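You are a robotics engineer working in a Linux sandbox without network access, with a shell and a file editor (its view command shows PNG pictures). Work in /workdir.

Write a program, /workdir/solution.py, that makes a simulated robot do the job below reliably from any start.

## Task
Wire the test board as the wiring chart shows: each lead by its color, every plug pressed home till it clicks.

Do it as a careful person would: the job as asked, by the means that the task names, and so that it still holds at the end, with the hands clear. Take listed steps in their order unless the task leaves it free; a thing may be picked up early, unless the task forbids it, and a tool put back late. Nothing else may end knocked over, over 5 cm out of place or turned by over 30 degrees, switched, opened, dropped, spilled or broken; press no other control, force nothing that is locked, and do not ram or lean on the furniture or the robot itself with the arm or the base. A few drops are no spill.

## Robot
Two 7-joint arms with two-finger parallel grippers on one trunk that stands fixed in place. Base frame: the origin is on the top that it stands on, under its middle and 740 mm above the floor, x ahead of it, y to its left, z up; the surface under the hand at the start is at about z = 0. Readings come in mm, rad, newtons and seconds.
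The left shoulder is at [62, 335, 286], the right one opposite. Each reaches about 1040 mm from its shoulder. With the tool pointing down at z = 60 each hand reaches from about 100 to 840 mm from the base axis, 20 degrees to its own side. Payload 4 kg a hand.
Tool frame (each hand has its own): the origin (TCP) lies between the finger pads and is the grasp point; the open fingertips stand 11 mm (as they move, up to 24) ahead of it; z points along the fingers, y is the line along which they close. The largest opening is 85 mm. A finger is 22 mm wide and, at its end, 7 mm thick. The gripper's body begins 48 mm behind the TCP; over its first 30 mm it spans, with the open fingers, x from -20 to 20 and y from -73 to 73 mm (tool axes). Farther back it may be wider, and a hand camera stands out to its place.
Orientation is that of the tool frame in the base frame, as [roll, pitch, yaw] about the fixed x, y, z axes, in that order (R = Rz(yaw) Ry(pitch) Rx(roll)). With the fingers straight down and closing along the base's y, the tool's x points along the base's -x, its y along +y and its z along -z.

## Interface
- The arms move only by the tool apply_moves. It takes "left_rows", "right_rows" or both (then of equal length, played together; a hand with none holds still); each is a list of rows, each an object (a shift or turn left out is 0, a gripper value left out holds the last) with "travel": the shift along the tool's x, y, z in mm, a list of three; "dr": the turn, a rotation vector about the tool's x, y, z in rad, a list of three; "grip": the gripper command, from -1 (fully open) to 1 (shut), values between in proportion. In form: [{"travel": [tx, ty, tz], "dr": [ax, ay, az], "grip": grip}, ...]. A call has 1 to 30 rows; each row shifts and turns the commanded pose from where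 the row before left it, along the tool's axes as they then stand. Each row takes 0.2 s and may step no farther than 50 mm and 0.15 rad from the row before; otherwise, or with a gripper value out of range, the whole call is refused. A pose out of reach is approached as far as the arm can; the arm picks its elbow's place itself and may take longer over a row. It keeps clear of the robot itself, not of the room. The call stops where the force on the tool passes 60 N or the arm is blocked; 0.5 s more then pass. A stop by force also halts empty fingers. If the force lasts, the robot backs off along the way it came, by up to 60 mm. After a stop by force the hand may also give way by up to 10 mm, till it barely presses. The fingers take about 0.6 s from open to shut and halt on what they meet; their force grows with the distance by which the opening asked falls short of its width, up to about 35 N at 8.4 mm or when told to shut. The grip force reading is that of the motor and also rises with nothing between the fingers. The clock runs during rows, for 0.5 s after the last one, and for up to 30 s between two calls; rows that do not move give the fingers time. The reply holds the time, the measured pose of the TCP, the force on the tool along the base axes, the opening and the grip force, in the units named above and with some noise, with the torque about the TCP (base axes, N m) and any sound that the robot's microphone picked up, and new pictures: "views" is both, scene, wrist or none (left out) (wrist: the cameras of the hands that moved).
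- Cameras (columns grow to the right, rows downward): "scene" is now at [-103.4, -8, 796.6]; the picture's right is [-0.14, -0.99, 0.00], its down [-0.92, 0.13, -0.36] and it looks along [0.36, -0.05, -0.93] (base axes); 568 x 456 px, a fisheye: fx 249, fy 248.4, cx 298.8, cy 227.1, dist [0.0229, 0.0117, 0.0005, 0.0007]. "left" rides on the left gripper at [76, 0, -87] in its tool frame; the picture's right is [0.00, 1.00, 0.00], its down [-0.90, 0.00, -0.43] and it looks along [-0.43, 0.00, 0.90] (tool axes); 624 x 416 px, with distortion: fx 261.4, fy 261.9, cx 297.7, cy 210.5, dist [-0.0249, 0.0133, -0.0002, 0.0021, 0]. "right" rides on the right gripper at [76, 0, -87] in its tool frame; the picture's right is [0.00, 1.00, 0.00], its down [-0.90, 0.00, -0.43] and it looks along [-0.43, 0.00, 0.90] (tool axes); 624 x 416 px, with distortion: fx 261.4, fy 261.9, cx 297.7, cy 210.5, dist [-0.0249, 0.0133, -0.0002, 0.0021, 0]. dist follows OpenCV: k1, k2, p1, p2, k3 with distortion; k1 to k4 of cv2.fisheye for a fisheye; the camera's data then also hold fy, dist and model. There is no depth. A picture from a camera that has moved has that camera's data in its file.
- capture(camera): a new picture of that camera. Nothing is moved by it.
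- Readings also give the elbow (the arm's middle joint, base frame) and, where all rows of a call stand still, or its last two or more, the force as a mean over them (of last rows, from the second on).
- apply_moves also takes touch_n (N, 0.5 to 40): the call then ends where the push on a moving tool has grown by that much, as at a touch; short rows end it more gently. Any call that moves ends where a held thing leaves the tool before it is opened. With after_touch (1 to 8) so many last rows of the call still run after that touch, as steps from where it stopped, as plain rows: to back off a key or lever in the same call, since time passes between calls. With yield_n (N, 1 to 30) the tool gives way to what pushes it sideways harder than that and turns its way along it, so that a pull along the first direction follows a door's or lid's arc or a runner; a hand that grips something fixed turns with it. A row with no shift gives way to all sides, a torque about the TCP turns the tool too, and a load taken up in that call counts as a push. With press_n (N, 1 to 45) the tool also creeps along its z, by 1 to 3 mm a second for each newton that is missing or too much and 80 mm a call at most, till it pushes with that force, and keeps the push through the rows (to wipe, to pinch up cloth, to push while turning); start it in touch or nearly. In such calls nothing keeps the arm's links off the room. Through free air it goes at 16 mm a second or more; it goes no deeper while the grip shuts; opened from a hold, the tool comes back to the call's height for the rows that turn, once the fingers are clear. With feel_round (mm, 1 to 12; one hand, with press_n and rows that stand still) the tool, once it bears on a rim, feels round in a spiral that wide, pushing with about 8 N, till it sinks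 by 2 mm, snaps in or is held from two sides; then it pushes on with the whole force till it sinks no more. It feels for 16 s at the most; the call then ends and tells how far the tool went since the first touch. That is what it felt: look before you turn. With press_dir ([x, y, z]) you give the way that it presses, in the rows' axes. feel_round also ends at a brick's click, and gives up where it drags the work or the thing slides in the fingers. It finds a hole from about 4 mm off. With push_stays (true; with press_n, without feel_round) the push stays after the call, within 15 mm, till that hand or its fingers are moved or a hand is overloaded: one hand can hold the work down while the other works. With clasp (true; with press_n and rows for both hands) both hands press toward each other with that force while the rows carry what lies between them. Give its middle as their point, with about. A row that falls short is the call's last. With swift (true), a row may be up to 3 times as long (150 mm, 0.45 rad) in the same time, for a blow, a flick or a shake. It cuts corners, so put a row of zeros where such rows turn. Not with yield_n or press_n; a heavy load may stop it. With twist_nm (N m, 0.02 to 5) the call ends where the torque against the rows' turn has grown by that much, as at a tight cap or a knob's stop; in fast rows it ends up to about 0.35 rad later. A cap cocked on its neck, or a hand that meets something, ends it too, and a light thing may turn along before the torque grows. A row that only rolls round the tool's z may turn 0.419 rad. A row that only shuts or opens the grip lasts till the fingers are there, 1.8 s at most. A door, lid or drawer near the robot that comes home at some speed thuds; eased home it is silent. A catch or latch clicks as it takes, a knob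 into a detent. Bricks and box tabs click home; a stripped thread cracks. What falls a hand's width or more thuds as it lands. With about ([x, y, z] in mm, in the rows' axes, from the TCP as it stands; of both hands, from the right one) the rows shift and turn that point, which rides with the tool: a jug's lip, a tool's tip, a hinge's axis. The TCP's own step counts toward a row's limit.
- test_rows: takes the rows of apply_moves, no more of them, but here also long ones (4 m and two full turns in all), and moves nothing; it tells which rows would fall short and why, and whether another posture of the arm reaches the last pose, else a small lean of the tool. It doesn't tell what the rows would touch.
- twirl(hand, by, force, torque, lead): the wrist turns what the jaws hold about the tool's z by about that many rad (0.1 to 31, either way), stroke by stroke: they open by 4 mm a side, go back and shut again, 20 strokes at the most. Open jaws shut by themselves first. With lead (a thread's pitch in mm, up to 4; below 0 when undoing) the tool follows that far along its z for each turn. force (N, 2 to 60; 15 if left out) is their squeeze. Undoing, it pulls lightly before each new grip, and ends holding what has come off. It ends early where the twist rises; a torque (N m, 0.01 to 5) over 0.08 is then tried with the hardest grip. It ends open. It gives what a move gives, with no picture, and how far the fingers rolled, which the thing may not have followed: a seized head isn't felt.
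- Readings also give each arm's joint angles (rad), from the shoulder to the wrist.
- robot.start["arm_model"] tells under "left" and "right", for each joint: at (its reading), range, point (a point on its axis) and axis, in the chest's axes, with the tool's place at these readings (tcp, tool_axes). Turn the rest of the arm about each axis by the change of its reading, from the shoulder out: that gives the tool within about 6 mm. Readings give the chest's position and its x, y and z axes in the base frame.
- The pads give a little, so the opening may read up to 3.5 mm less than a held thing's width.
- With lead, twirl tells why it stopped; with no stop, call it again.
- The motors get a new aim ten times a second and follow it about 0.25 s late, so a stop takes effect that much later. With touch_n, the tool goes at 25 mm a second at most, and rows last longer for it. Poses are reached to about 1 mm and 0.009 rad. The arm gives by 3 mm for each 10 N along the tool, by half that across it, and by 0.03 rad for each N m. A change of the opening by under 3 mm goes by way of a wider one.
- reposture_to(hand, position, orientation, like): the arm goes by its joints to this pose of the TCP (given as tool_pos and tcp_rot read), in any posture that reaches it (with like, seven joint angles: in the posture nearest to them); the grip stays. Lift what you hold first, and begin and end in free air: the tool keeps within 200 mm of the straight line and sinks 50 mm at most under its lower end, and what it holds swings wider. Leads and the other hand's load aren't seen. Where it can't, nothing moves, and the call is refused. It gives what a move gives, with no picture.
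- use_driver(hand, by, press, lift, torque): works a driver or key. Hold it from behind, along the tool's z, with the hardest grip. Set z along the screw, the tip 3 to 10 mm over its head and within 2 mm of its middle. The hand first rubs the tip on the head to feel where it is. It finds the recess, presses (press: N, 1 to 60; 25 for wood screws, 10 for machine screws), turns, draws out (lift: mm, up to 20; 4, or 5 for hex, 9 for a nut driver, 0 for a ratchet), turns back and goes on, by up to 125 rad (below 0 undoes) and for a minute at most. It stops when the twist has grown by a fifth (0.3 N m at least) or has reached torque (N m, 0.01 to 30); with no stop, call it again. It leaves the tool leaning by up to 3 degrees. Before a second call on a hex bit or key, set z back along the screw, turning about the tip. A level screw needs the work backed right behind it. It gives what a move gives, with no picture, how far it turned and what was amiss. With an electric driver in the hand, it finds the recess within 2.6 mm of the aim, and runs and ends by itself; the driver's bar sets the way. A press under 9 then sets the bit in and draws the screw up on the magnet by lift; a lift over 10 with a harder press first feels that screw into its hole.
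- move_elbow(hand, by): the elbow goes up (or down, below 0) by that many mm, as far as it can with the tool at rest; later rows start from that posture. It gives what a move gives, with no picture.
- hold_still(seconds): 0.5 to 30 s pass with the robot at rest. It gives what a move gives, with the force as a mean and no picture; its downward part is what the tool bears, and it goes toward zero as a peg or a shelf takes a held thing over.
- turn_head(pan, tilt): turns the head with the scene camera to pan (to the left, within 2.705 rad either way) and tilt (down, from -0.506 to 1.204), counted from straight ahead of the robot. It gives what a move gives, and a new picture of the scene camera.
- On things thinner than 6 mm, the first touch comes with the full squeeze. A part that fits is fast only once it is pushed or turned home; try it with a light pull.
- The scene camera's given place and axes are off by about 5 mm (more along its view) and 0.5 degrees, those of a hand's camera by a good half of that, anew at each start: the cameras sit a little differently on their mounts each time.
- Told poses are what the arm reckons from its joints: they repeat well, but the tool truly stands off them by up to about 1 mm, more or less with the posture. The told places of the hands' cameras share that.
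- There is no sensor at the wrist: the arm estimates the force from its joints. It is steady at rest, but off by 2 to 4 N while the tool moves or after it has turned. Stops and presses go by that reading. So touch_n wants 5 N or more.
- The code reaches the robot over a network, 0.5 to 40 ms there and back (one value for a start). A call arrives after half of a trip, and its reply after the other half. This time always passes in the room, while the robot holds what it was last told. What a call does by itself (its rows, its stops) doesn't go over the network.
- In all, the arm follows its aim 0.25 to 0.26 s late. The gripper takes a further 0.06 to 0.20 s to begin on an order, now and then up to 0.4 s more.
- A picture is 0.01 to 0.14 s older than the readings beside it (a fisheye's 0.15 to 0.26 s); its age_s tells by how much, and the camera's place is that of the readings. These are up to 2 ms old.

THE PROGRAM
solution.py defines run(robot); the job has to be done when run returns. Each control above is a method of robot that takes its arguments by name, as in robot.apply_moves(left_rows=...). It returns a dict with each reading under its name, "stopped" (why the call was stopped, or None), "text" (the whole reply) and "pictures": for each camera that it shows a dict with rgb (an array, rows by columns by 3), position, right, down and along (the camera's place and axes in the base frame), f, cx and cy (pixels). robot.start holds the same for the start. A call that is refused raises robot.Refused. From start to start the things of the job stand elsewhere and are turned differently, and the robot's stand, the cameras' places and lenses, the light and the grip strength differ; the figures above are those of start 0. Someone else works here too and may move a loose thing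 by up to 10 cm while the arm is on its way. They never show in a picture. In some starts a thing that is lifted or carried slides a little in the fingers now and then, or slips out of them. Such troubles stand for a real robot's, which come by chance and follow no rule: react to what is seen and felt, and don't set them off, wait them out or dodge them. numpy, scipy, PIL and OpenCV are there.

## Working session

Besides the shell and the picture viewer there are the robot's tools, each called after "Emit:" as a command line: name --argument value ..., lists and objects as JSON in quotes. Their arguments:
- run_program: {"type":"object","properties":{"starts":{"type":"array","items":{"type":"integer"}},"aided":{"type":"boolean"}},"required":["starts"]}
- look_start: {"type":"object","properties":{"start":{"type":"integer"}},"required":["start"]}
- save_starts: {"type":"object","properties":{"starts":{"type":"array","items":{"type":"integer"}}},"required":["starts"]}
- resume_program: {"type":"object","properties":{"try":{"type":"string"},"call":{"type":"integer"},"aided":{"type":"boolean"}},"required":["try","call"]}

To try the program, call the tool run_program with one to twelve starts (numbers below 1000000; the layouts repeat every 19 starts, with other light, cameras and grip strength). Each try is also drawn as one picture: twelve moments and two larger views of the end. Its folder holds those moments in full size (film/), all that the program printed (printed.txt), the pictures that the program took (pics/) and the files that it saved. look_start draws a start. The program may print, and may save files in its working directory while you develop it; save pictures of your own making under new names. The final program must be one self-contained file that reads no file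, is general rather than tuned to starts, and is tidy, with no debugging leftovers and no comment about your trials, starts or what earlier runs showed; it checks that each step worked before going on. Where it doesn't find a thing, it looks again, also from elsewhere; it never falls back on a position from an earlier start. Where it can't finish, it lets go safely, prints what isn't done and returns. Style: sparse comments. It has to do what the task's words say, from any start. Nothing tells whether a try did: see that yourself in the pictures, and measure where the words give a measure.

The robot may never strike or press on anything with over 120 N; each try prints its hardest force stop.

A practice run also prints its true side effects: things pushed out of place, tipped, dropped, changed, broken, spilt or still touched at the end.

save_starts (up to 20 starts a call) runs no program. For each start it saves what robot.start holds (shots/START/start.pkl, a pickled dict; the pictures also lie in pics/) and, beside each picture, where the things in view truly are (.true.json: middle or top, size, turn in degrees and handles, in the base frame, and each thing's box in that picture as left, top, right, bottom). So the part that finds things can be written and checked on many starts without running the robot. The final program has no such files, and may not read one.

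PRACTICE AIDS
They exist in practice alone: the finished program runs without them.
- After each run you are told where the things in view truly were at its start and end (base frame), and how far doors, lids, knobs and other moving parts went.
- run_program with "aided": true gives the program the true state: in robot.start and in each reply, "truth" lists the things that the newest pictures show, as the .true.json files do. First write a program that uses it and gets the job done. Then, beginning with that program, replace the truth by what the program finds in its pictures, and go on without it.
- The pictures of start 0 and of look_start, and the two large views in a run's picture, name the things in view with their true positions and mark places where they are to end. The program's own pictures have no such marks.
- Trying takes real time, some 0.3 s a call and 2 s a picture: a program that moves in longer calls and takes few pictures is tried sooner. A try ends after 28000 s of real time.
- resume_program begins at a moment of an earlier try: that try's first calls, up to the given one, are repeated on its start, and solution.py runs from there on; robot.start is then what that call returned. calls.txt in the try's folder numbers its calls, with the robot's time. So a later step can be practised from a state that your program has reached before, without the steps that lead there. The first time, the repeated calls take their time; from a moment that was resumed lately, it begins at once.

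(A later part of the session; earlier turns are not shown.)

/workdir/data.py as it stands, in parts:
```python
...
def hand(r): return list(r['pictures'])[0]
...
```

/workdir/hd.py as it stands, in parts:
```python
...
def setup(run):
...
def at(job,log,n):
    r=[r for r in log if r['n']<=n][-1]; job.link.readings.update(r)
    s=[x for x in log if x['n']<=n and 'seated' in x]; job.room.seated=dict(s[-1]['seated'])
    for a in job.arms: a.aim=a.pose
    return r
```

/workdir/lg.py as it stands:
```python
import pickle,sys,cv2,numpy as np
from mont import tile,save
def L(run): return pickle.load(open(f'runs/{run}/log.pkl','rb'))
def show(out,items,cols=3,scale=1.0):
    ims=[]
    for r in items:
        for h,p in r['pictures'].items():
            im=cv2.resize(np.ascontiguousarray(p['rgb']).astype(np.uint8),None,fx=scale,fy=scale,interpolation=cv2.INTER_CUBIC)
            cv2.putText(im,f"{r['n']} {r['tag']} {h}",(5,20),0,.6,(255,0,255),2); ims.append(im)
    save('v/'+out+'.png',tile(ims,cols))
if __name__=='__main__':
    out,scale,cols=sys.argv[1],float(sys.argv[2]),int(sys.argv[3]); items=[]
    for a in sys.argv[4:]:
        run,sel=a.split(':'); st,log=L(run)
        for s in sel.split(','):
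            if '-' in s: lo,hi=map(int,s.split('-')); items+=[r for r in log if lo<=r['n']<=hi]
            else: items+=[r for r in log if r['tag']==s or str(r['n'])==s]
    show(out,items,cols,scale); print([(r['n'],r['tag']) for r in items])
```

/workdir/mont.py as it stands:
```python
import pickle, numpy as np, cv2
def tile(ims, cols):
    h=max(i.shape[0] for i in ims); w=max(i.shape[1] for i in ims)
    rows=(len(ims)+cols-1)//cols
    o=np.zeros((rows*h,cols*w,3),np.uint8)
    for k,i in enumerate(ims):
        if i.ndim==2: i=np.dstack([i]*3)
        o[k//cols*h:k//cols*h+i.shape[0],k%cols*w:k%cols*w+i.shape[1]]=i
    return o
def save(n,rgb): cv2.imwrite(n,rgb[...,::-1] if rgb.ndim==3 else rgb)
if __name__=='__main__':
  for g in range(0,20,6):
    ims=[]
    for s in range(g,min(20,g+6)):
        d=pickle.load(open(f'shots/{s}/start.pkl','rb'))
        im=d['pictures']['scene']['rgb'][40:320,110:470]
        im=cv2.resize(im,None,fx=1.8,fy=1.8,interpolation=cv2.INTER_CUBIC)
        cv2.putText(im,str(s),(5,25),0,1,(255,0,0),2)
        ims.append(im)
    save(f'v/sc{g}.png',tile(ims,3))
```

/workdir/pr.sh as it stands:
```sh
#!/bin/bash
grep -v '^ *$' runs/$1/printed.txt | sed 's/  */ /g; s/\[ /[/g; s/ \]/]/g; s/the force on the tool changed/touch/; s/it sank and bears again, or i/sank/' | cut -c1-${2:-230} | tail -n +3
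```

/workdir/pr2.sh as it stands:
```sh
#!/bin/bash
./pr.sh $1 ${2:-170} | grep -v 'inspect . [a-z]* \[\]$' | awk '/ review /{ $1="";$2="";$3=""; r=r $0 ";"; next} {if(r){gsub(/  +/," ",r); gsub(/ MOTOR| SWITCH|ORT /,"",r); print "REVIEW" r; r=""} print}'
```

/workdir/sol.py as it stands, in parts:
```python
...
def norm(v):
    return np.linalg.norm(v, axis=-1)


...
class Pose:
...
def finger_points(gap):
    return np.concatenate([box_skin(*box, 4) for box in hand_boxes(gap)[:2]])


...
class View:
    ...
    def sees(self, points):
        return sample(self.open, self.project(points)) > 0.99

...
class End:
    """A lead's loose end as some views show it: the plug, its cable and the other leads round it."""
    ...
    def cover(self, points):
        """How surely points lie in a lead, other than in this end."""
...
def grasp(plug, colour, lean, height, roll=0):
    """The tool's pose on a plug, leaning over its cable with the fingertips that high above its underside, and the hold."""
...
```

```bash
cd /workdir && cp -r src v/src017 && for s in 0 4 9 21 24 26 11 13 15 16 17 18; do echo "== $s"; ./pr2.sh 017_start$s | grep -v ' held \| push \|station\| hover \|inspect\| plans \|REVIEW\|^{\|PORT 2.), \|All leads\|END' | awk '/SEATED/{gsub(/[^A-Za-z0-9 ]/,""); printf "%s%s ", substr($4,1,2), ($4=="PORT"?$5:""); next} {print}' | cut -c1-220; echo; done
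```

```text
== 0
[154 #58] over red {'white'}
PO5 IN BU PO8 PO BA LE PO2 RI [914 #479] search green [[213.0, -55.0, 7.0], [240.0, -199.0, 8.0], [126.0, -87.0, 7.0], [41.0, -71.0, 7.0]]
PO3 

== 4
[144 #58] over red {'green'}
IN [226 #104] over blue {'yellow'}
BU PO8 [455 #222] search yellow [[303.0, 293.0, 8.0]]
[455 #222] over yellow {'blue'}
PO5 [537 #268] tow left 2.5 [271. 294.3 38.8] 30 [-0.3 0.1 -0.9] [3.9 -2.8 8.6]
([0.6 0.3 1.2] 1.00)[564 #277] pinched [0.9 0.8 -0.2] 14.0 
[571 #281] laid [219.6 339.6 12.9] -23.92443826533341 14.0
The yellow lead: its plug had to be moved to where a hand can take it.
LE [707 #352] search yellow [[496.0, 228.0, 8.0], [309.0, 180.0, 22.0], [330.0, 287.0, 8.0]]
[751 #369] tow left 6.6 [454.9 213.8 69.7] 36 [0. 0. -1.] [-42.5 0.7 2.9]
([0.1 0.6 0.4] 0.91)[767 #377] pinched [0. 0.2 -1.] 2.8 
[779 #382] laid [480.1 359.7 -22.] -147.11679037821585 2.8
The yellow lead: its plug had to be moved to where a hand can take it.
PO2 RI PO3 PO BA 

== 9
PO [226 #100] tow right 2.7 [161.7 -242.5 28.] 36 [-0.4 -0.5 -0.8] [-59.1 -0.9 4.2]
([21. -14.5 0.1] 0.29)[242 #109] pinched [0. -0.1 -1.2] 0.0 
The red lead: the fingers missed its cable.
BA PO5 The blue lead: the fingers met something above the plug.
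[482 #242] search blue [[164.0, 168.0, 10.0], [299.0, 11.0, 77.0]]
[503 #250] tow left 3.6 [218.4 142.6 38.] 36 [-0.6 0.3 -0.8] [-49.5 0.7 7.2]
([-0. -0.1 0.2] 0.95)[521 #259] pinched [-0. -0.1 -1.4] 1.5 
[527 #263] laid [239.8 220.1 1.5] -23.36151000176126 0.0
The blue lead: its plug had to be moved to where a hand can take it.
[590 #298] search blue [[174.0, 171.0, 8.0]]
[590 #298] tow left 8.4 [203.4 163.7 26.6] 36 [-0.3 0.1 -0.9] [-22.9 0. 0.8]
([-0.1 -0.1 -0.1] 1.00)[619 #312] pinched [-0.3 -0.1 9.8] 0.0 
The blue lead: the fingers missed its cable.
!! [646 #325] apply_moves None pop []
PO5 IN BU PO8 LE PO2 RI [1141 #605] tow right 1.1 [352. -286.3 36.1] 30 [0. 0. -1.] [1.2 -0. 7.2]
([-0.7 -0.3 -0.5] 0.80)[1154 #613] pinched [0.6 0.9 -0.2] 14.1 
[1164 #618] laid [419.8 -359.9 8.1] 136.83201763787983 14.1
The green lead: its plug had to be moved to where a hand can take it.
PO3 

== 21
PO BA IN [357 #183] tow left 1.9 [347. 180.7 39.] 13 [0. 0. -1.] [-38.8 3.9 -1.5]
([0.2 0.1 0.5] 0.00)[377 #192] pinched [-0.2 0.3 -2.6] 2.3 
[387 #197] laid [279.8 259.1 15.3] -14.096224653438655 2.3
The blue lead: its plug had to be moved to where a hand can take it.
PO5 The white lead: the plug slipped out of the fingers.
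BU The white lead: the fingers met something above the plug.
[620 #330] tow left 4.4 [277.5 -261.6 25.3] 13 [0. 0. -1.] [-52.9 -0.5 -2.]
([0.1 0.3 -0.3] 0.87)[648 #343] pinched [-0.1 0.2 -1.3] 2.3 
[655 #347] laid [279.7 -340.9 8.2] 30.362521317350645 2.3
The white lead: its plug had to be moved to where a hand can take it.
The white lead: the fingers met something above the plug.
!! [718 #381] apply_moves None pop []
BU PO8 LE PO2 The green lead: the fingers met something above the plug.
RI PO3 

== 24
PO BA IN PO5 BU PO8 LE PO2 RI [799 #432] tow right 1.2 [235.6 -70.1 36.4] 30 [0. 0. -1.] [-0.6 -1.6 5.]
([-0.4 0.5 0.9] 0.89)[820 #440] pinched [-0.4 0.4 1.2] 12.4 
[827 #444] laid [200.5 -80. -1.9] -52.65928903812075 0.0
The green lead: its plug had to be moved to where a hand can take it.
[843 #453] tow right 2.1 [250.7 -91.9 38.1] 13 [0. 0. -1.] [-29.1 0.8 3.9]
([-0.1 -0.1 1.8] 0.62)[863 #461] pinched [0.2 0.4 -1.8] 4.4 
[873 #466] laid [180. -20. 8.1] -56.998562725710975 4.0
The green lead: its plug had to be moved to where a hand can take it.
PO3 

== 26
PO BA IN PO5 The white lead: the fingers met something above the plug.
The white lead: the fingers met something above the plug.
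The white lead: the fingers met something above the plug.
LE PO2 RI PO3 The white lead: the fingers met something above the plug.
[1020 #508] tow right 0.8 [338.8 -442.9 25.3] 36 [0. 0. -1.] [-29. -0. -1.4]
([0.4 0.4 0.] 0.97)[1039 #517] pinched [-0.3 -0.1 -1.2] 7.1 
[1046 #521] laid [279.3 -380.2 6.8] -11.019904953786499 7.1
The white lead: its plug had to be moved to where a hand can take it.
BU PO8 

== 11
PO BA IN PO5 BU [539 #278] regrip [np.float64(-22.0), np.float64(22.0)] 20.8
PO8 LE PO2 RI PO3 

== 13
PO BA IN PO5 BU [546 #291] search white [[557.0, -164.0, 8.0]]
The white lead: the plug didn't click into PORT 8.
[816 #397] laid [179.9 -20. 14.7] -57.73028677174909 14.0
[832 #407] tow right 0.5 [234.8 -58.1 35.3] 36 [0. 0. -1.] [-29.5 0. 4.2]
([0. 0.2 -0.2] 1.00)[851 #415] pinched [0. 0.4 -1.7] 6.5 
[858 #419] laid [200. 19.9 7.] -90.48201818864105 3.5
The white lead: its plug had to be moved to where a hand can take it.
PO8 LE PO2 RI PO3 

== 15
PO BA IN PO5 BU PO8 LE PO2 RI [887 #456] search green [[199.0, -37.0, 9.0], [349.0, -76.0, 24.0], [343.0, -133.0, 8.0], [302.0, -134.0, 8.0]]
PO3 

== 16
PO BA IN PO5 BU PO8 LE PO2 RI PO3 

== 17
PO BA IN PO5 BU PO8 LE PO2 RI PO3 

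== 18
PO BA IN PO5 BU PO8 LE PO2 RI PO3 
```

```bash
cd /workdir && ./pr2.sh 017_start26 230 | awk '/SEATED.*PORT 5/{p=1} /SEATED.*LEFT/{p=0} p' | cut -c1-230 | head -30; ls runs/017_start26; grep -n '' runs/017_start26/calls.txt | sed -n 222,230p | cut -c1-300
```

```text
[562 #264] SEATED ('PORT 5', 'blue')
[578 #272] inspect r white ['1.00 [311.8 -451.6 6.9] h20 [-0. 0. 1.]', '0.99 [299.7 -424.1 6.9] h16 [-0. -0. 1.]']
[578 #272] plans ['BUMP SWITCH r 3.2 (46, 1.3) 26 cr0.0/30', 'BUMP SWITCH r 3.0 (46, 1.3) 26 cr0.0/30']
([0.2 0.3 -0.2] 0.99)[586 #276] hover 0.00 [300. -423.8 6.6] h16 [0. 0. 1.] ([298.0, -423.0, 7.0], 15.0, 90)
([-0.2 -0.3 0.2] 0.68)[588 #277] hover 0.00 [299.8 -424.1 6.8] h16 [0. 0. 1.] ([298.0, -423.0, 7.0], 15.0, 90)
The white lead: the fingers met something above the plug.
[604 #287] inspect r white ['0.97 [312.7 -451.8 5.8] h20 [-0. 0. 1.]', '0.96 [300.7 -423.9 6.2] h16 [0. -0. 1.]']
[604 #287] plans ['BUMP SWITCH r 5.9 (38, 1.3) 32 cr7.0/30', 'BUMP SWITCH r 8.7 (38, 1.3) 32 cr7.0/30']
([-0.5 0.6 0.3] 1.00)[610 #290] hover 0.00 [312.2 -451.3 6.1] h20 [0. 0. 1.] ([310.0, -451.0, 7.0], 19.0, 90)
([0. -0.3 -0.3] 0.88)[611 #291] hover 0.00 [312.2 -451.6 5.9] h20 [-0. 0. 1.] ([310.0, -451.0, 7.0], 19.0, 90)
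The white lead: the fingers met something above the plug.
[630 #302] inspect r white ['0.95 [311.8 -452.4 6.7] h20 [0. 0. 1.]', '0.93 [299.5 -423.8 6.7] h20 [0. 0. 1.]']
[630 #302] plans ['BUMP SWITCH r 5.9 (22, 1.3) 26 cr0.1/30', 'BUMP SWITCH r 5.6 (22, 1.3) 26 cr0.0/30']
([0.3 0.6 -0.3] 0.99)[636 #305] hover 0.00 [299.7 -423.3 6.4] h20 [0. -0. 1.] ([298.0, -422.0, 7.0], 18.0, 90)
([-0.1 -0.2 0.1] 0.67)[638 #306] hover 0.00 [299.6 -423.4 6.5] h19 [0. 0. 1.] ([298.0, -422.0, 7.0], 18.0, 90)
The white lead: the fingers met something above the plug.
[660 #319] inspect l yellow ['0.97 [118.4 195.1 7.8] h-36 [0.1 0.1 1.]', '0.97 [143.2 229. 7.2] h-36 [0. 0. 1.]']
[660 #319] plans ['LEFT MOTOR l 3.0 (46, 1.3) 32 cr0.0/28', 'LEFT MOTOR l 3.0 (46, 1.3) 32 cr0.0/17']
([0.1 -0.3 -0.1] 1.00)[665 #322] hover 0.00 [143.3 228.7 7.1] h-36 [0. -0. 1.] ([142.0, 229.0, 7.0], -36.0, 90)
([-0.1 -0. 0.3] 1.00)[667 #323] hover 0.00 [143.2 228.7 7.4] h-36 [0. -0. 1.] ([142.0, 229.0, 7.0], -36.0, 90)
([-0.1 0.2 0.2] 1.00)[669 #325] hover 0.00 [143.1 228.9 7.5] h-36 [0.1 -0. 1.] ([142.0, 229.0, 7.0], -36.0, 90)
[674 #329] held gap 16.0 [-5.3 0. 22.9] 47.5 tilt 94 true [-3.9 -0.5 22.3] 91 -126.0
[684 #331] station [-43. 183.9 74.3] 90 w0.0
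 [1.6 8.3 -1.6] 15.3 lag 4.3 [3. 10.5 3.] 16.0 lag 1.1[695 #339] held gap 16.0 [-10.2 0. 21.6] 12.5 tilt 38 true [-7.7 -0. 20.9] 36 0.0
[702 #342] held gap 16.0 [-9.8 0. 21.6] 12.5 tilt 0 true [-7.3 0.5 21.1] 1 89.0
[704 #344] held gap 16.0 [-8.6 0. 21.6] 15.0 tilt 3 true [-7.9 0.3 21.1] 1 89.0
[707 #346] push [0.4 -0.8 5.9] [0. -2.8 -2.] None touch
[708 #347] push [0.2 -0.9 -1.4] [-2.2 -3.1 14.4] snap 
[709 #348] push [0.2 -0.9 -1.5] [-2.6 -2.4 18.1] None 
calls.txt
film
film.png
log.pkl
pics
printed.txt
solution.py
222:222 483.8 s apply_moves
223:223 485.7 s apply_moves
224:224 486.4 s apply_moves
225:225 489.3 s reposture_to
226:226 490.0 s apply_moves
227:227 492.8 s reposture_to
228:228 493.5 s apply_moves
229:229 494.9 s apply_moves
230:230 500.9 s reposture_to
```

```bash
cd /workdir && ./pr2.sh 017_start13 200 | awk '/SEATED.*BUMP/{p=1} /SEATED.*PORT 8/{p=0} p' | cut -c1-170 | head -90
```

```text
[492 #262] SEATED ('BUMP SWITCH', 'white')
[546 #291] search white [[557.0, -164.0, 8.0]]
[564 #298] inspect r white ['0.88 [551.7 -163.3 12.5] h115 [-0.2 0.5 0.8]']
[564 #298] plans ['PORT 8 r 3.2 (38, 1.3) 32 cr0.0/26']
([0.1 -0.8 -0.3] 0.76)[581 #303] hover 0.00 [551.8 -164.2 12.3] h115 [-0.2 0.5 0.8] ([551.0, -165.0, 13.0], 146.0, 74)
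([-0.1 -0.9 -0.3] 0.33)[583 #304] hover 0.00 [551.8 -164.2 12.3] h115 [-0.2 0.5 0.8] ([551.0, -165.0, 13.0], 146.0, 74)
([-0. 0.3 0.2] 0.09)[585 #306] hover 0.00 [551.8 -164.2 12.3] h115 [-0.2 0.5 0.8] ([551.0, -165.0, 13.0], 146.0, 74)
[591 #310] held gap 14.0 [-3.4 0. 22.5] 50.0 tilt 76 true [-2.8 0.3 19.7] 72 114.0
[598 #312] station [42.4 -0. 69.5] 180 w0.2
 [-8.5 -0.1 -1.9] 13.4 lag 7.0 [-12.8 -0.6 2.4] 14.1 lag 3.0[611 #321] held gap 14.0 [-8.1 0. 21.] 10.0 tilt 35 true [-5.8 0.3 16.2] 33 180.0
[619 #324] held gap 14.0 [-10.1 0. 21.] 12.5 tilt 2 true [-6.4 0.5 16.1] 2 -91.0
[621 #326] held gap 14.0 [-10.1 0. 21.] 15.0 tilt 2 true [-6.7 0.1 15.8] 5 -91.0
[625 #328] push [-1.7 0.9 2.6] [-0.6 -1.4 -0.9] None touch
[626 #329] push [-1.9 1. -1.2] [-4.8 -5.6 18.7] None 
[643 #330] push [-1.5 0.4 -1.8] [-3.4 -1.7 8.2] None 
[645 #331] push [-0.6 0.2 -2.4] [-4.4 -3.2 20.2] None 
[648 #332] push [-1.7 0.3 -2.5] [-5.3 -5.7 18.4] None 
[652 #333] push [0.7 0.5 -2.9] [-5.6 -1.3 22.] None 
[655 #335] held gap 14.0 [-10.1 0. 21.] 12.5 tilt 11 true [-6.8 0.6 15.8] 6 -90.0
[657 #337] held gap 14.0 [-10.1 0. 21.] 12.5 tilt 0 true [-6.8 -0.5 16.] 5 -90.0
[660 #339] held gap 14.0 [-10.5 0. 21.] 12.5 tilt 0 true [-6.9 0.2 16.1] 5 -90.0
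[665 #342] push [-0.3 0.1 12.1] [-0.1 -0.7 2.5] None touch
[673 #343] push [-2.9 0.8 -0.2] [2.3 -1.3 0.9] None sank
[675 #344] push [-2.2 0.9 -2.3] [-1.5 -5. 19.2] None 
[678 #345] push [-3.7 1. -0.4] [-1.7 -9.1 21.4] None 
[682 #346] push [-1.2 0.9 -3.3] [0.4 -3.2 18.3] None 
[688 #347] push [-4.5 0.8 0.7] [-0.9 -10.4 21.6] None 
[691 #348] push [-2.6 0.9 -1.3] [-0.5 -5.4 19.1] None 
[694 #350] held gap 14.0 [-10.5 0. 21.] 12.5 tilt 1 true [-6. 0.2 16.3] 6 -90.0
[696 #351] station [-47. 112.3 73.5] -90 w0.0
 [-1.5 -1. 0.2] 13.8 lag 0.1 [-1.5 -1. 0.2] 13.8 lag 0.1[707 #358] held gap 14.0 [-9.9 0. 18.8] 10.0 tilt 35 true [-6.9 0.6 15.9] 33 -90.0
[712 #361] held gap 14.0 [-9.1 0. 18.8] 10.0 tilt 0 true [-6.9 0.3 16.8] 2 -90.0
[714 #363] held gap 14.0 [-7.9 0. 18.8] 12.5 tilt 2 true [-6.3 -0. 16.4] 2 -90.0
[717 #365] push [0.2 1. 1.1] [1.5 -0.4 -0.5] None touch
[719 #366] push [0.1 0.9 -1.] [-3.5 -4.4 19.3] None 
[736 #367] push [0.6 0.7 -0.5] [-5.1 -7.3 7.2] None 
[737 #368] push [1.3 0.5 -1.3] [-7.3 -9.6 17.8] None 
[740 #369] push [0. 0.5 -0.7] [-8.4 -13.3 21.] None 
[744 #370] push [2. 0.6 -1.8] [-7.3 -9.2 18.1] None 
[750 #371] push [-0.6 0.6 0.2] [-7. -15.4 21.8] None 
[752 #372] push [0.5 0.4 -0.6] [-6.9 -9.7 17.5] None 
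[755 #374] held gap 14.0 [-9.1 0. 18.8] 10.0 tilt 4 true [-6.3 0.5 16.2] 4 -86.0
[757 #376] held gap 14.0 [-8.7 0. 18.8] 10.0 tilt 0 true [-6.1 0.1 16.] 2 -90.0
[759 #378] held gap 14.0 [-8.7 0. 18.8] 10.0 tilt 0 true [-6.6 0.1 16.4] 2 -90.0
[765 #381] push [-1.2 0.8 4.2] [-2.8 -2.1 0.7] None touch
[766 #382] push [-1.1 0.8 -1.] [-5.3 -6. 17.7] None 
[783 #383] push [-0.7 0.3 -0.9] [-4.3 -13.1 11.8] None 
[785 #384] push [0. 0.3 -1.6] [-6.2 -12. 17.1] None 
[788 #385] push [-1.1 0.5 -0.7] [-6.6 -15.8 19.6] None 
[792 #386] push [0.6 0.4 -2.] [-5.4 -12.8 17.9] None 
[797 #387] push [-1.8 0.5 0.2] [-6.1 -17.7 20.8] None 
[800 #388] push [-0.3 0.4 -1.] [-4.3 -15. 17.7] None 
[803 #390] held gap 14.0 [-9.1 0. 18.8] 7.5 tilt 4 true [-6.2 0.1 16.] 4 -87.0
The white lead: the plug didn't click into PORT 8.
[816 #397] laid [179.9 -20. 14.7] -57.73028677174909 14.0
[832 #407] inspect r white ['0.99 [235. -29.3 7.9] h-91 [-0.1 0. 1.]', '0.33 [378.3 -53.7 25.3] h-64 [0.4 0. 0.9]']
[832 #407] plans []
[832 #407] tow right 0.5 [234.8 -58.1 35.3] 36 [0. 0. -1.] [-29.5 0. 4.2]
([0. 0.2 -0.2] 1.00)[851 #415] pinched [0. 0.4 -1.7] 6.5 
[858 #419] laid [200. 19.9 7.] -90.48201818864105 3.5
The white lead: its plug had to be moved to where a hand can take it.
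[872 #428] inspect r white ['1.00 [229.1 -3.5 7.7] h-83 [-0.1 -0. 1.]']
[872 #428] plans ['PORT 8 r 4.8 (22, 1.3) 22 cr0.0/30']
([-0.1 0.2 0.] 1.00)[884 #432] hover 0.00 [229. -3.3 7.7] h-82 [-0.1 0. 1.] ([228.0, -2.0, 8.0], 98.0, 85)
([-0.1 0.2 -0.2] 0.89)[885 #433] hover 0.00 [228.9 -3. 7.5] h-82 [-0.1 -0. 1.] ([228.0, -2.0, 8.0], 98.0, 85)
([-0.1 -0.3 -0.] 0.59)[888 #435] hover 0.00 [228.8 -3.3 7.5] h-82 [-0.1 0. 1.] ([228.0, -2.0, 8.0], 98.0, 85)
[894 #439] held gap 16.0 [-0.8 0. 24.4] 67.5 tilt 86 true [0.4 0.6 24.3] 85 7.0
[900 #441] station [-18.3 -137. 69.6] 0 w0.0
 [0.7 -3.6 3.7] 13.8 lag 5.0 [3.1 -2.1 4.1] 13.7 lag 1.8[914 #450] held gap 16.0 [-6. 0. 21.9] 7.5 tilt 32 true [-8.5 -0.6 25.5] 35 90.0
[918 #453] held gap 16.0 [-6.4 0. 21.9] 7.5 tilt 0 true [-8.8 0. 25.9] 3 90.0
[921 #455] held gap 16.0 [-6.4 0. 21.9] 7.5 tilt 0 true [-8.2 -0.7 26.3] 3 90.0
[923 #457] push [-1.8 -2.7 15.5] [-0.6 -0.6 0.4] None touch
[934 #458] push [0. -1.3 4.2] [-0.6 0.4 -0.6] None sank
[936 #459] push [0.3 -1.3 3.2] [-8.1 -6.8 20.3] snap 
[937 #460] push [0.3 -1.4 3.2] [-8.1 -6.7 20.3] None 
```

```bash
cd /workdir && python3 lg.py a 0.8 3 017_start26:272,276,277,287,291,306; python3 - <<'EOF'
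from hd import *
st,log=L('017_start26')
for r in log:
    if r['n'] in (276,277,290,291,305,306): print(r['n'],r['right_tool_pos'],r['right_finger_gap'],r['right_wrist_force'],r['right_joint angles'],r['right_elbow'])
EOF
```

```text
[(272, 'inspect'), (276, 'hover'), (277, 'hover'), (287, 'inspect'), (291, 'hover'), (306, 'hover')]
276 [311.1, -420.8, 80.9] 25.5 [-2.0, 3.3, 0.4] [-0.552, 1.026, -0.805, 1.775, 0.667, 1.557, 2.793] [361.0, -524.2, 508.0]
277 [311.3, -420.2, 48.1] 25.5 [-2.3, 2.4, 1.3] [-0.534, 1.093, -0.773, 1.773, 0.707, 1.504, 2.768] [375.8, -525.1, 484.0]
290 [322.5, -448.5, 82.2] 31.6 [-0.3, -0.7, -0.4] [-0.705, 1.016, -0.97, 1.843, 0.81, 1.536, 2.798] [325.0, -566.1, 512.1]
291 [321.8, -447.8, 49.0] 31.6 [0.3, 0.1, -0.4] [-0.688, 1.079, -0.927, 1.848, 0.855, 1.482, 2.765] [340.0, -570.1, 488.8]
305 [306.5, -421.0, 82.8] 25.5 [-1.7, -1.2, -0.5] [-0.808, 0.798, -0.993, 2.105, 0.798, 1.159, 2.78] [259.0, -551.0, 584.0]
306 [307.1, -420.2, 50.3] 25.5 [-1.2, -2.1, 1.8] [-0.766, 0.866, -0.927, 2.122, 0.871, 1.096, 2.716] [283.1, -556.0, 562.1]
```

View /workdir/v/a.png

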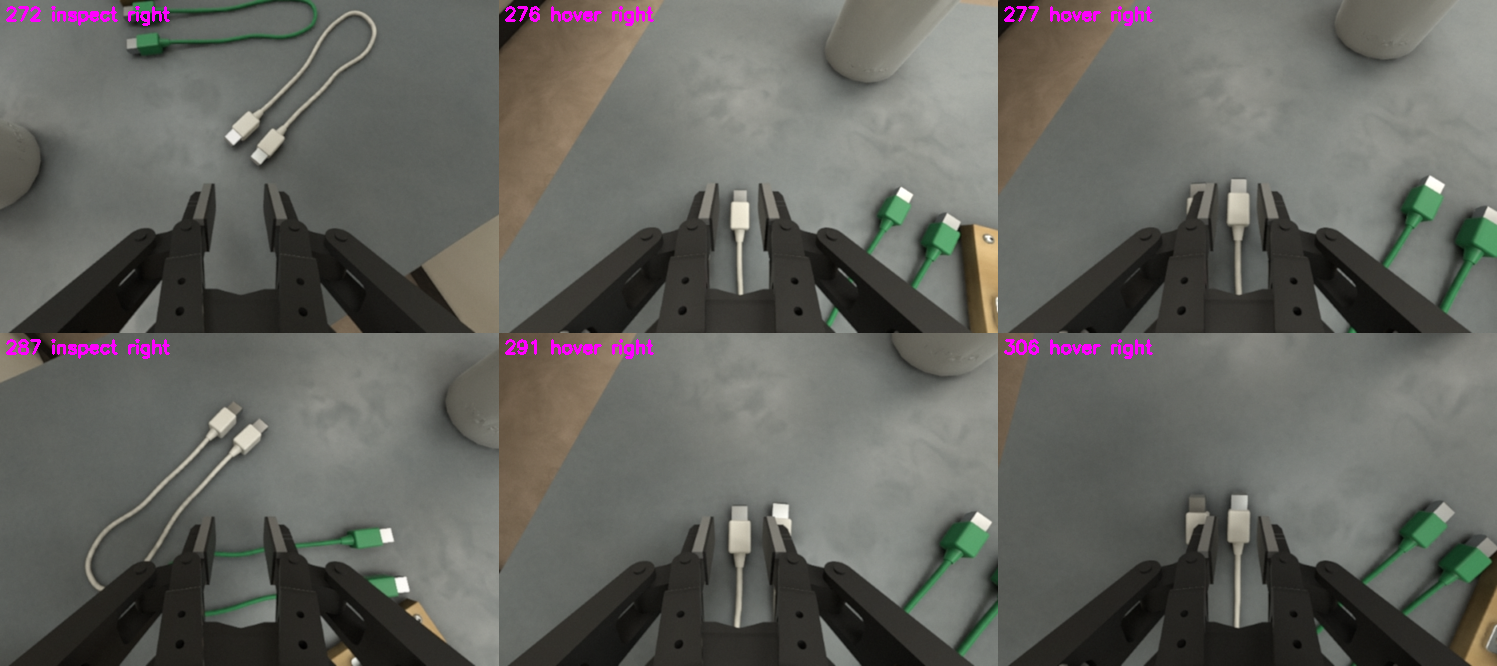

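```bash
cd /workdir && for s in 21 9; do ./pr2.sh 017_start$s 200 | grep -B4 'met something\|slipped' | cut -c1-190; done
```

```text
([0.7 -0.2 0.2] 1.00)[485 #253] hover 0.00 [137.6 -390. 6.6] h-4 [0. -0. 1.] ([137.0, -390.0, 7.0], -4.0, 90)
([0.1 0.1 -0.1] 0.79)[486 #254] hover 0.00 [137.7 -389.9 6.6] h-4 [-0. 0. 1.] ([137.0, -390.0, 7.0], -4.0, 90)
([0.2 0.1 -0.1] 0.86)[489 #256] hover 0.00 [137.9 -389.8 6.5] h-4 [0. -0. 1.] ([137.0, -390.0, 7.0], -4.0, 90)
!! [495 #259] apply_moves stopped in row 4 (right hand): the held thing left the tool; the commanded pose is now the measured one None []
The white lead: the plug slipped out of the fingers.
--
[592 #316] inspect r white ['0.92 [231.9 -287.6 9.2] h30 [0. 0.3 1.]']
[592 #316] plans ['PORT 8 r 5.3 (46, 1.3) 32 cr7.0/26']
([1. 0.1 0.4] 0.74)[602 #319] hover 0.00 [232.9 -287.5 9.6] h32 [-0. 0.3 1.] ([231.0, -287.0, 8.0], 189.0, 90)
([-0.3 -0.3 -0.1] 0.48)[604 #320] hover 0.00 [232.6 -287.8 9.5] h31 [0. 0.3 0.9] ([231.0, -287.0, 8.0], 189.0, 90)
The white lead: the fingers met something above the plug.
--
[681 #362] inspect r white ['0.97 [272.1 -329. 7.1] h30 [-0. 0. 1.]']
[681 #362] plans ['PORT 8 r 5.2 (22, 1.3) 32 cr7.0/30']
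([0.1 0.1 -0.1] 0.93)[689 #366] hover 0.00 [272.2 -328.9 7.1] h30 [-0. -0. 1.] ([273.0, -329.0, 7.0], 29.0, 90)
([-3.3 -1.7 -0.] 0.27)[690 #367] hover 0.00 [272.2 -328.9 7.1] h30 [-0. -0. 1.] ([273.0, -329.0, 7.0], 29.0, 90)
The white lead: the fingers met something above the plug.
--
[1000 #546] inspect r green ['0.95 [255.6 -284.1 8.4] h18 [0.1 -0.1 1.]', '0.94 [243.1 -259.5 8.4] h33 [0. -0.1 1.]']
[1000 #546] plans ['RIGHT MOTOR r 6.6 (46, 1.3) 32 cr7.0/30', 'RIGHT MOTOR r 7.0 (38, 1.3) 32 cr7.0/30', 'RIGHT MOTOR l 6.9 (46, 1.3) 32 cr7.0/30', 'RIGHT MOTOR l 7.1 (38, 1.3) 32 cr7.0/30',
([0.5 0.7 0.5] 0.98)[1018 #551] hover 0.00 [256.1 -283.4 8.9] h18 [0.1 -0.1 1.] ([255.0, -284.0, 7.0], 19.0, 90)
([-0. 0.3 0.3] 1.00)[1019 #552] hover 0.00 [256. -283.1 9.1] h18 [0.1 -0.1 1.] ([255.0, -284.0, 7.0], 19.0, 90)
The green lead: the fingers met something above the plug.
[394 #200] inspect l blue ['0.73 [164.1 171.1 9.7] h-23 [-0. -0.4 0.9]']
[394 #200] plans ['INTAKE MOTOR l 7.9 (38, 1.3) 32 cr7.0/23', 'INTAKE MOTOR r 7.7 (38, 1.3) 32 cr7.0/23']
([0.3 -0.3 -0.2] 0.94)[406 #204] hover 0.00 [164.4 170.8 9.5] h-23 [-0. -0.3 0.9] ([163.0, 171.0, 10.0], -24.0, 90)
([-0.1 0. -0.1] 0.94)[408 #205] hover 0.00 [164.4 170.8 9.4] h-23 [-0. -0.3 1.] ([163.0, 171.0, 10.0], -24.0, 90)
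The blue lead: the fingers met something above the plug.
```

```bash
cd /workdir && python3 lg.py a 0.7 4 017_start21:256,316,320,362,367,546,552 017_start9:200,205,298,100,109
```

```text
[(256, 'hover'), (316, 'inspect'), (320, 'hover'), (362, 'inspect'), (367, 'hover'), (546, 'inspect'), (552, 'hover'), (200, 'inspect'), (205, 'hover'), (298, ''), (100, 'inspect'), (109, '')]
```

View /workdir/v/a.png

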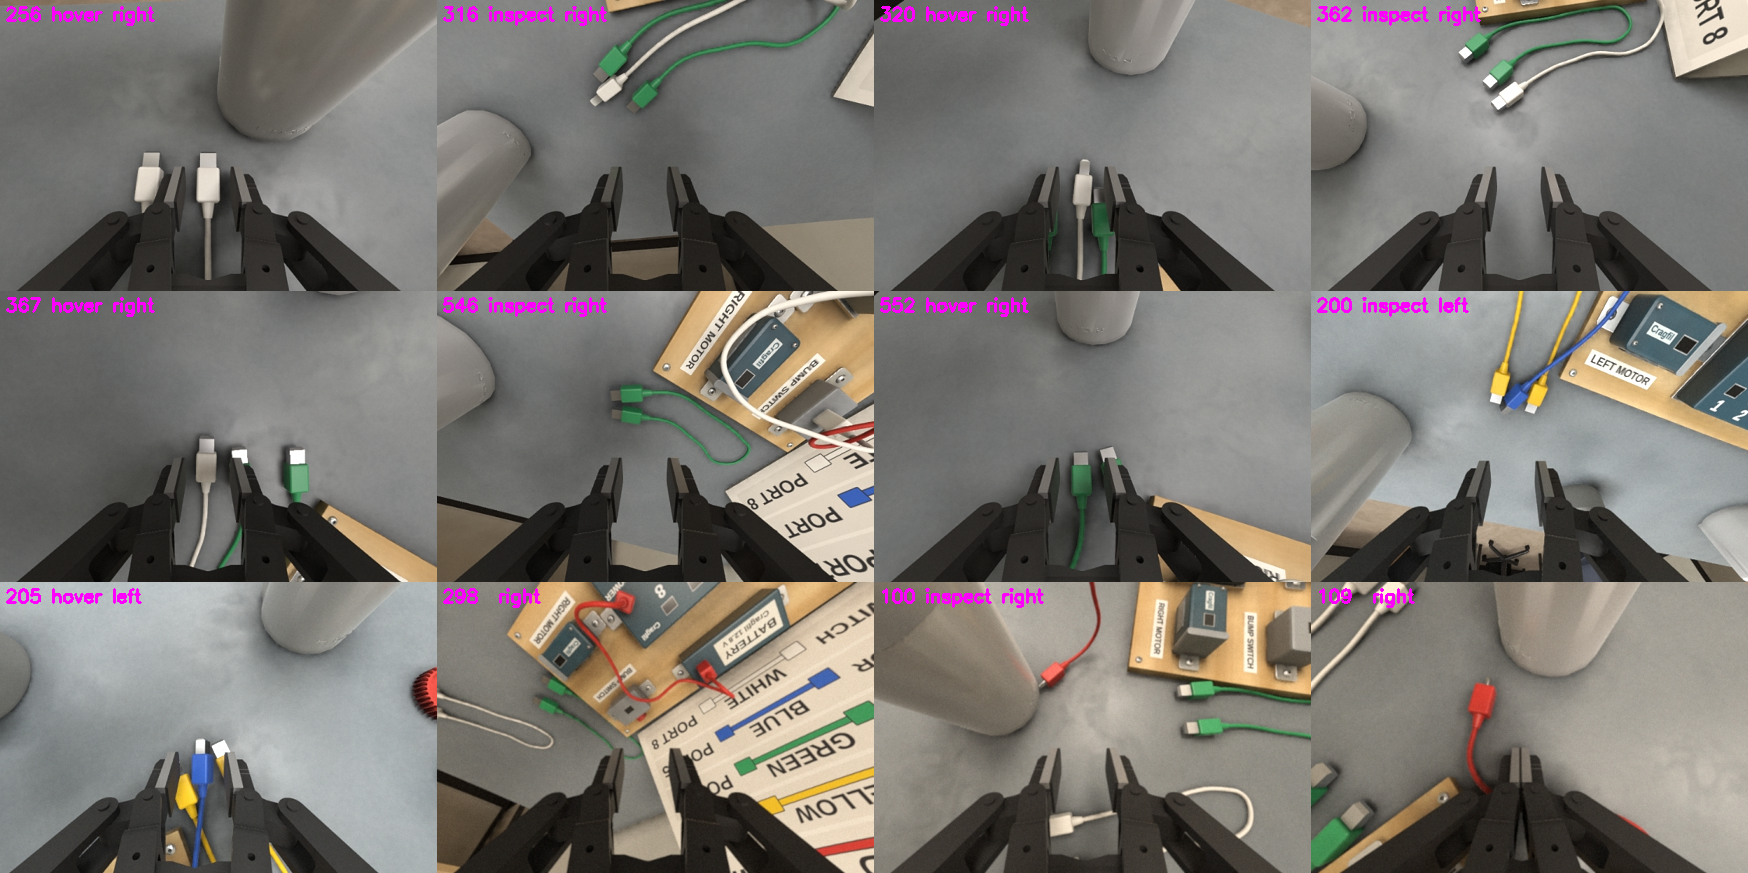

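```bash
cd /workdir && cat > t19.py <<'EOF'
from hd import *
import sol,glob,time,re
sol.debug=lambda *a:None
for f in sorted(x for p in sys.argv[1:] for x in glob.glob(f'runs/{p}*/log.pkl')):
    run=f.split('/')[1]; job,log,V=setup(run); txt=open(f'runs/{run}/printed.txt').read().split('\n')
    for i,r in enumerate(log):
        if r['tag']!='hover' or log[i-1]['tag']!='inspect': continue
        rs=[x for x in log[i-3:i] if x['tag']=='inspect']; c=r['colour']
        P=r['plugs'][0][1]
        if P[1]>600 or not rs[-1]['plugs'] or (run=='014_start4' and r['n']>400): continue
        s,p,R=min(rs[-1]['plugs'],key=lambda x:norm(x[1]-P))
        vs=[v for v in map(V,rs) if v.sees(p)]
        at(job,log,r['n']); e=End(vs,c,Pose(p,R))
        k=[j for j,l in enumerate(txt) if f"#{r['n']}]" in l][0]
        res=next(l for l in txt[k:] if 'hover' not in l)
        tool=grasp(e.plug,c,46,1.3)[0]; out=[]
        for gap in (32,26,22):
            F=tool(finger_points(gap+2)); F=np.r_[F,F+3*Z]; cov=e.cover(F); hi=F[:,2]>e.plug.p[2]
            out.append((int(cov[~hi].sum()),int(cov[hi].sum()),int((cov[hi]==1).sum())))
        if out[0][0]+out[0][1]>8 or 'held gap' not in res: print(run[2:],r['n'],c,round(r[hand(r)+'_finger_gap']),out,'' if 'held gap' in res else res[-40:])
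EOF
python3 t19.py 014 017
```

```text
4_start0 222 blue 32 [(0, 1, 0), (0, 1, 0), (0, 2, 0)] ad: the plug slipped out of the fingers.
4_start1 311 yellow 32 [(14, 53, 38), (16, 71, 46), (12, 62, 39)] he fingers met something above the plug.
4_start1 326 yellow 32 [(11, 89, 89), (4, 74, 74), (1, 54, 54)] he fingers met something above the plug.
4_start1 430 yellow 22 [(12, 48, 48), (6, 22, 22), (1, 5, 5)] he fingers met something above the plug.
4_start1 445 yellow 26 [(0, 12, 12), (0, 3, 3), (0, 0, 0)] 
4_start4 331 yellow 32 [(0, 0, 0), (0, 0, 0), (0, 0, 0)] ded pose is now the measured one thud []
4_start4 351 green 26 [(6, 4, 4), (0, 0, 0), (0, 0, 0)] 
4_start6 105 red 32 [(0, 0, 0), (0, 0, 0), (0, 0, 0)] [234 #108] regrip 0 20.9
4_start8 62 red 32 [(0, 9, 1), (0, 10, 0), (0, 13, 0)] 
4_start8 97 red 32 [(4, 7, 0), (4, 13, 1), (2, 11, 1)] 
4_start8 250 white 32 [(0, 34, 32), (0, 36, 29), (0, 36, 25)] 
4_start9 65 red 33 [(0, 9, 0), (0, 10, 0), (0, 9, 0)] 
4_start9 241 blue 32 [(23, 71, 67), (28, 64, 44), (20, 61, 39)] he fingers met something above the plug.
4_start9 256 blue 32 [(25, 106, 82), (18, 87, 64), (16, 59, 43)] he fingers met something above the plug.
4_start9 271 blue 32 [(25, 106, 79), (20, 83, 59), (17, 60, 42)] he fingers met something above the plug.
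4_start9 515 red 32 [(0, 0, 0), (0, 0, 0), (0, 0, 0)] [993 #518] regrip 0 20.4
4_start9 532 red 32 [(0, 0, 0), (0, 0, 0), (0, 0, 0)] [1021 #535] regrip 0 20.7
4_start9 578 blue 32 [(3, 38, 38), (7, 43, 40), (4, 55, 50)] 
4_start9 685 green 26 [(4, 51, 51), (0, 0, 0), (0, 0, 0)] 
7_start11 274 white 32 [(0, 0, 0), (0, 0, 0), (0, 1, 0)] p.float64(-22.0), np.float64(22.0)] 20.8
7_start16 99 red 32 [(1, 12, 8), (0, 10, 4), (0, 9, 3)] 
7_start18 100 red 32 [(4, 16, 6), (6, 18, 6), (7, 19, 5)] 
7_start21 253 white 32 [(0, 0, 0), (0, 0, 0), (0, 0, 0)] ded pose is now the measured one None []
7_start21 319 white 32 [(2, 46, 44), (2, 44, 44), (2, 43, 35)] he fingers met something above the plug.
7_start21 366 white 32 [(8, 125, 125), (4, 93, 93), (0, 68, 68)] he fingers met something above the plug.
7_start21 551 green 32 [(14, 81, 51), (9, 68, 34), (4, 50, 17)] he fingers met something above the plug.
7_start21 567 green 22 [(7, 53, 49), (4, 31, 25), (1, 14, 10)] 
7_start24 266 white 32 [(1, 12, 6), (5, 8, 4), (4, 7, 3)] 
7_start26 276 white 26 [(4, 67, 67), (0, 13, 13), (0, 0, 0)] he fingers met something above the plug.
7_start26 290 white 32 [(1, 41, 29), (0, 10, 0), (0, 12, 0)] he fingers met something above the plug.
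7_start26 305 white 26 [(4, 31, 22), (0, 0, 0), (0, 0, 0)] he fingers met something above the plug.
7_start26 497 white 26 [(0, 64, 64), (0, 0, 0), (0, 0, 0)] he fingers met something above the plug.
7_start9 204 blue 32 [(38, 141, 127), (29, 154, 111), (28, 136, 88)] he fingers met something above the plug.
7_start9 361 blue 32 [(8, 10, 2), (7, 10, 1), (6, 13, 3)] 
7_start9 442 white 32 [(7, 9, 9), (5, 5, 2), (3, 5, 1)] 
```

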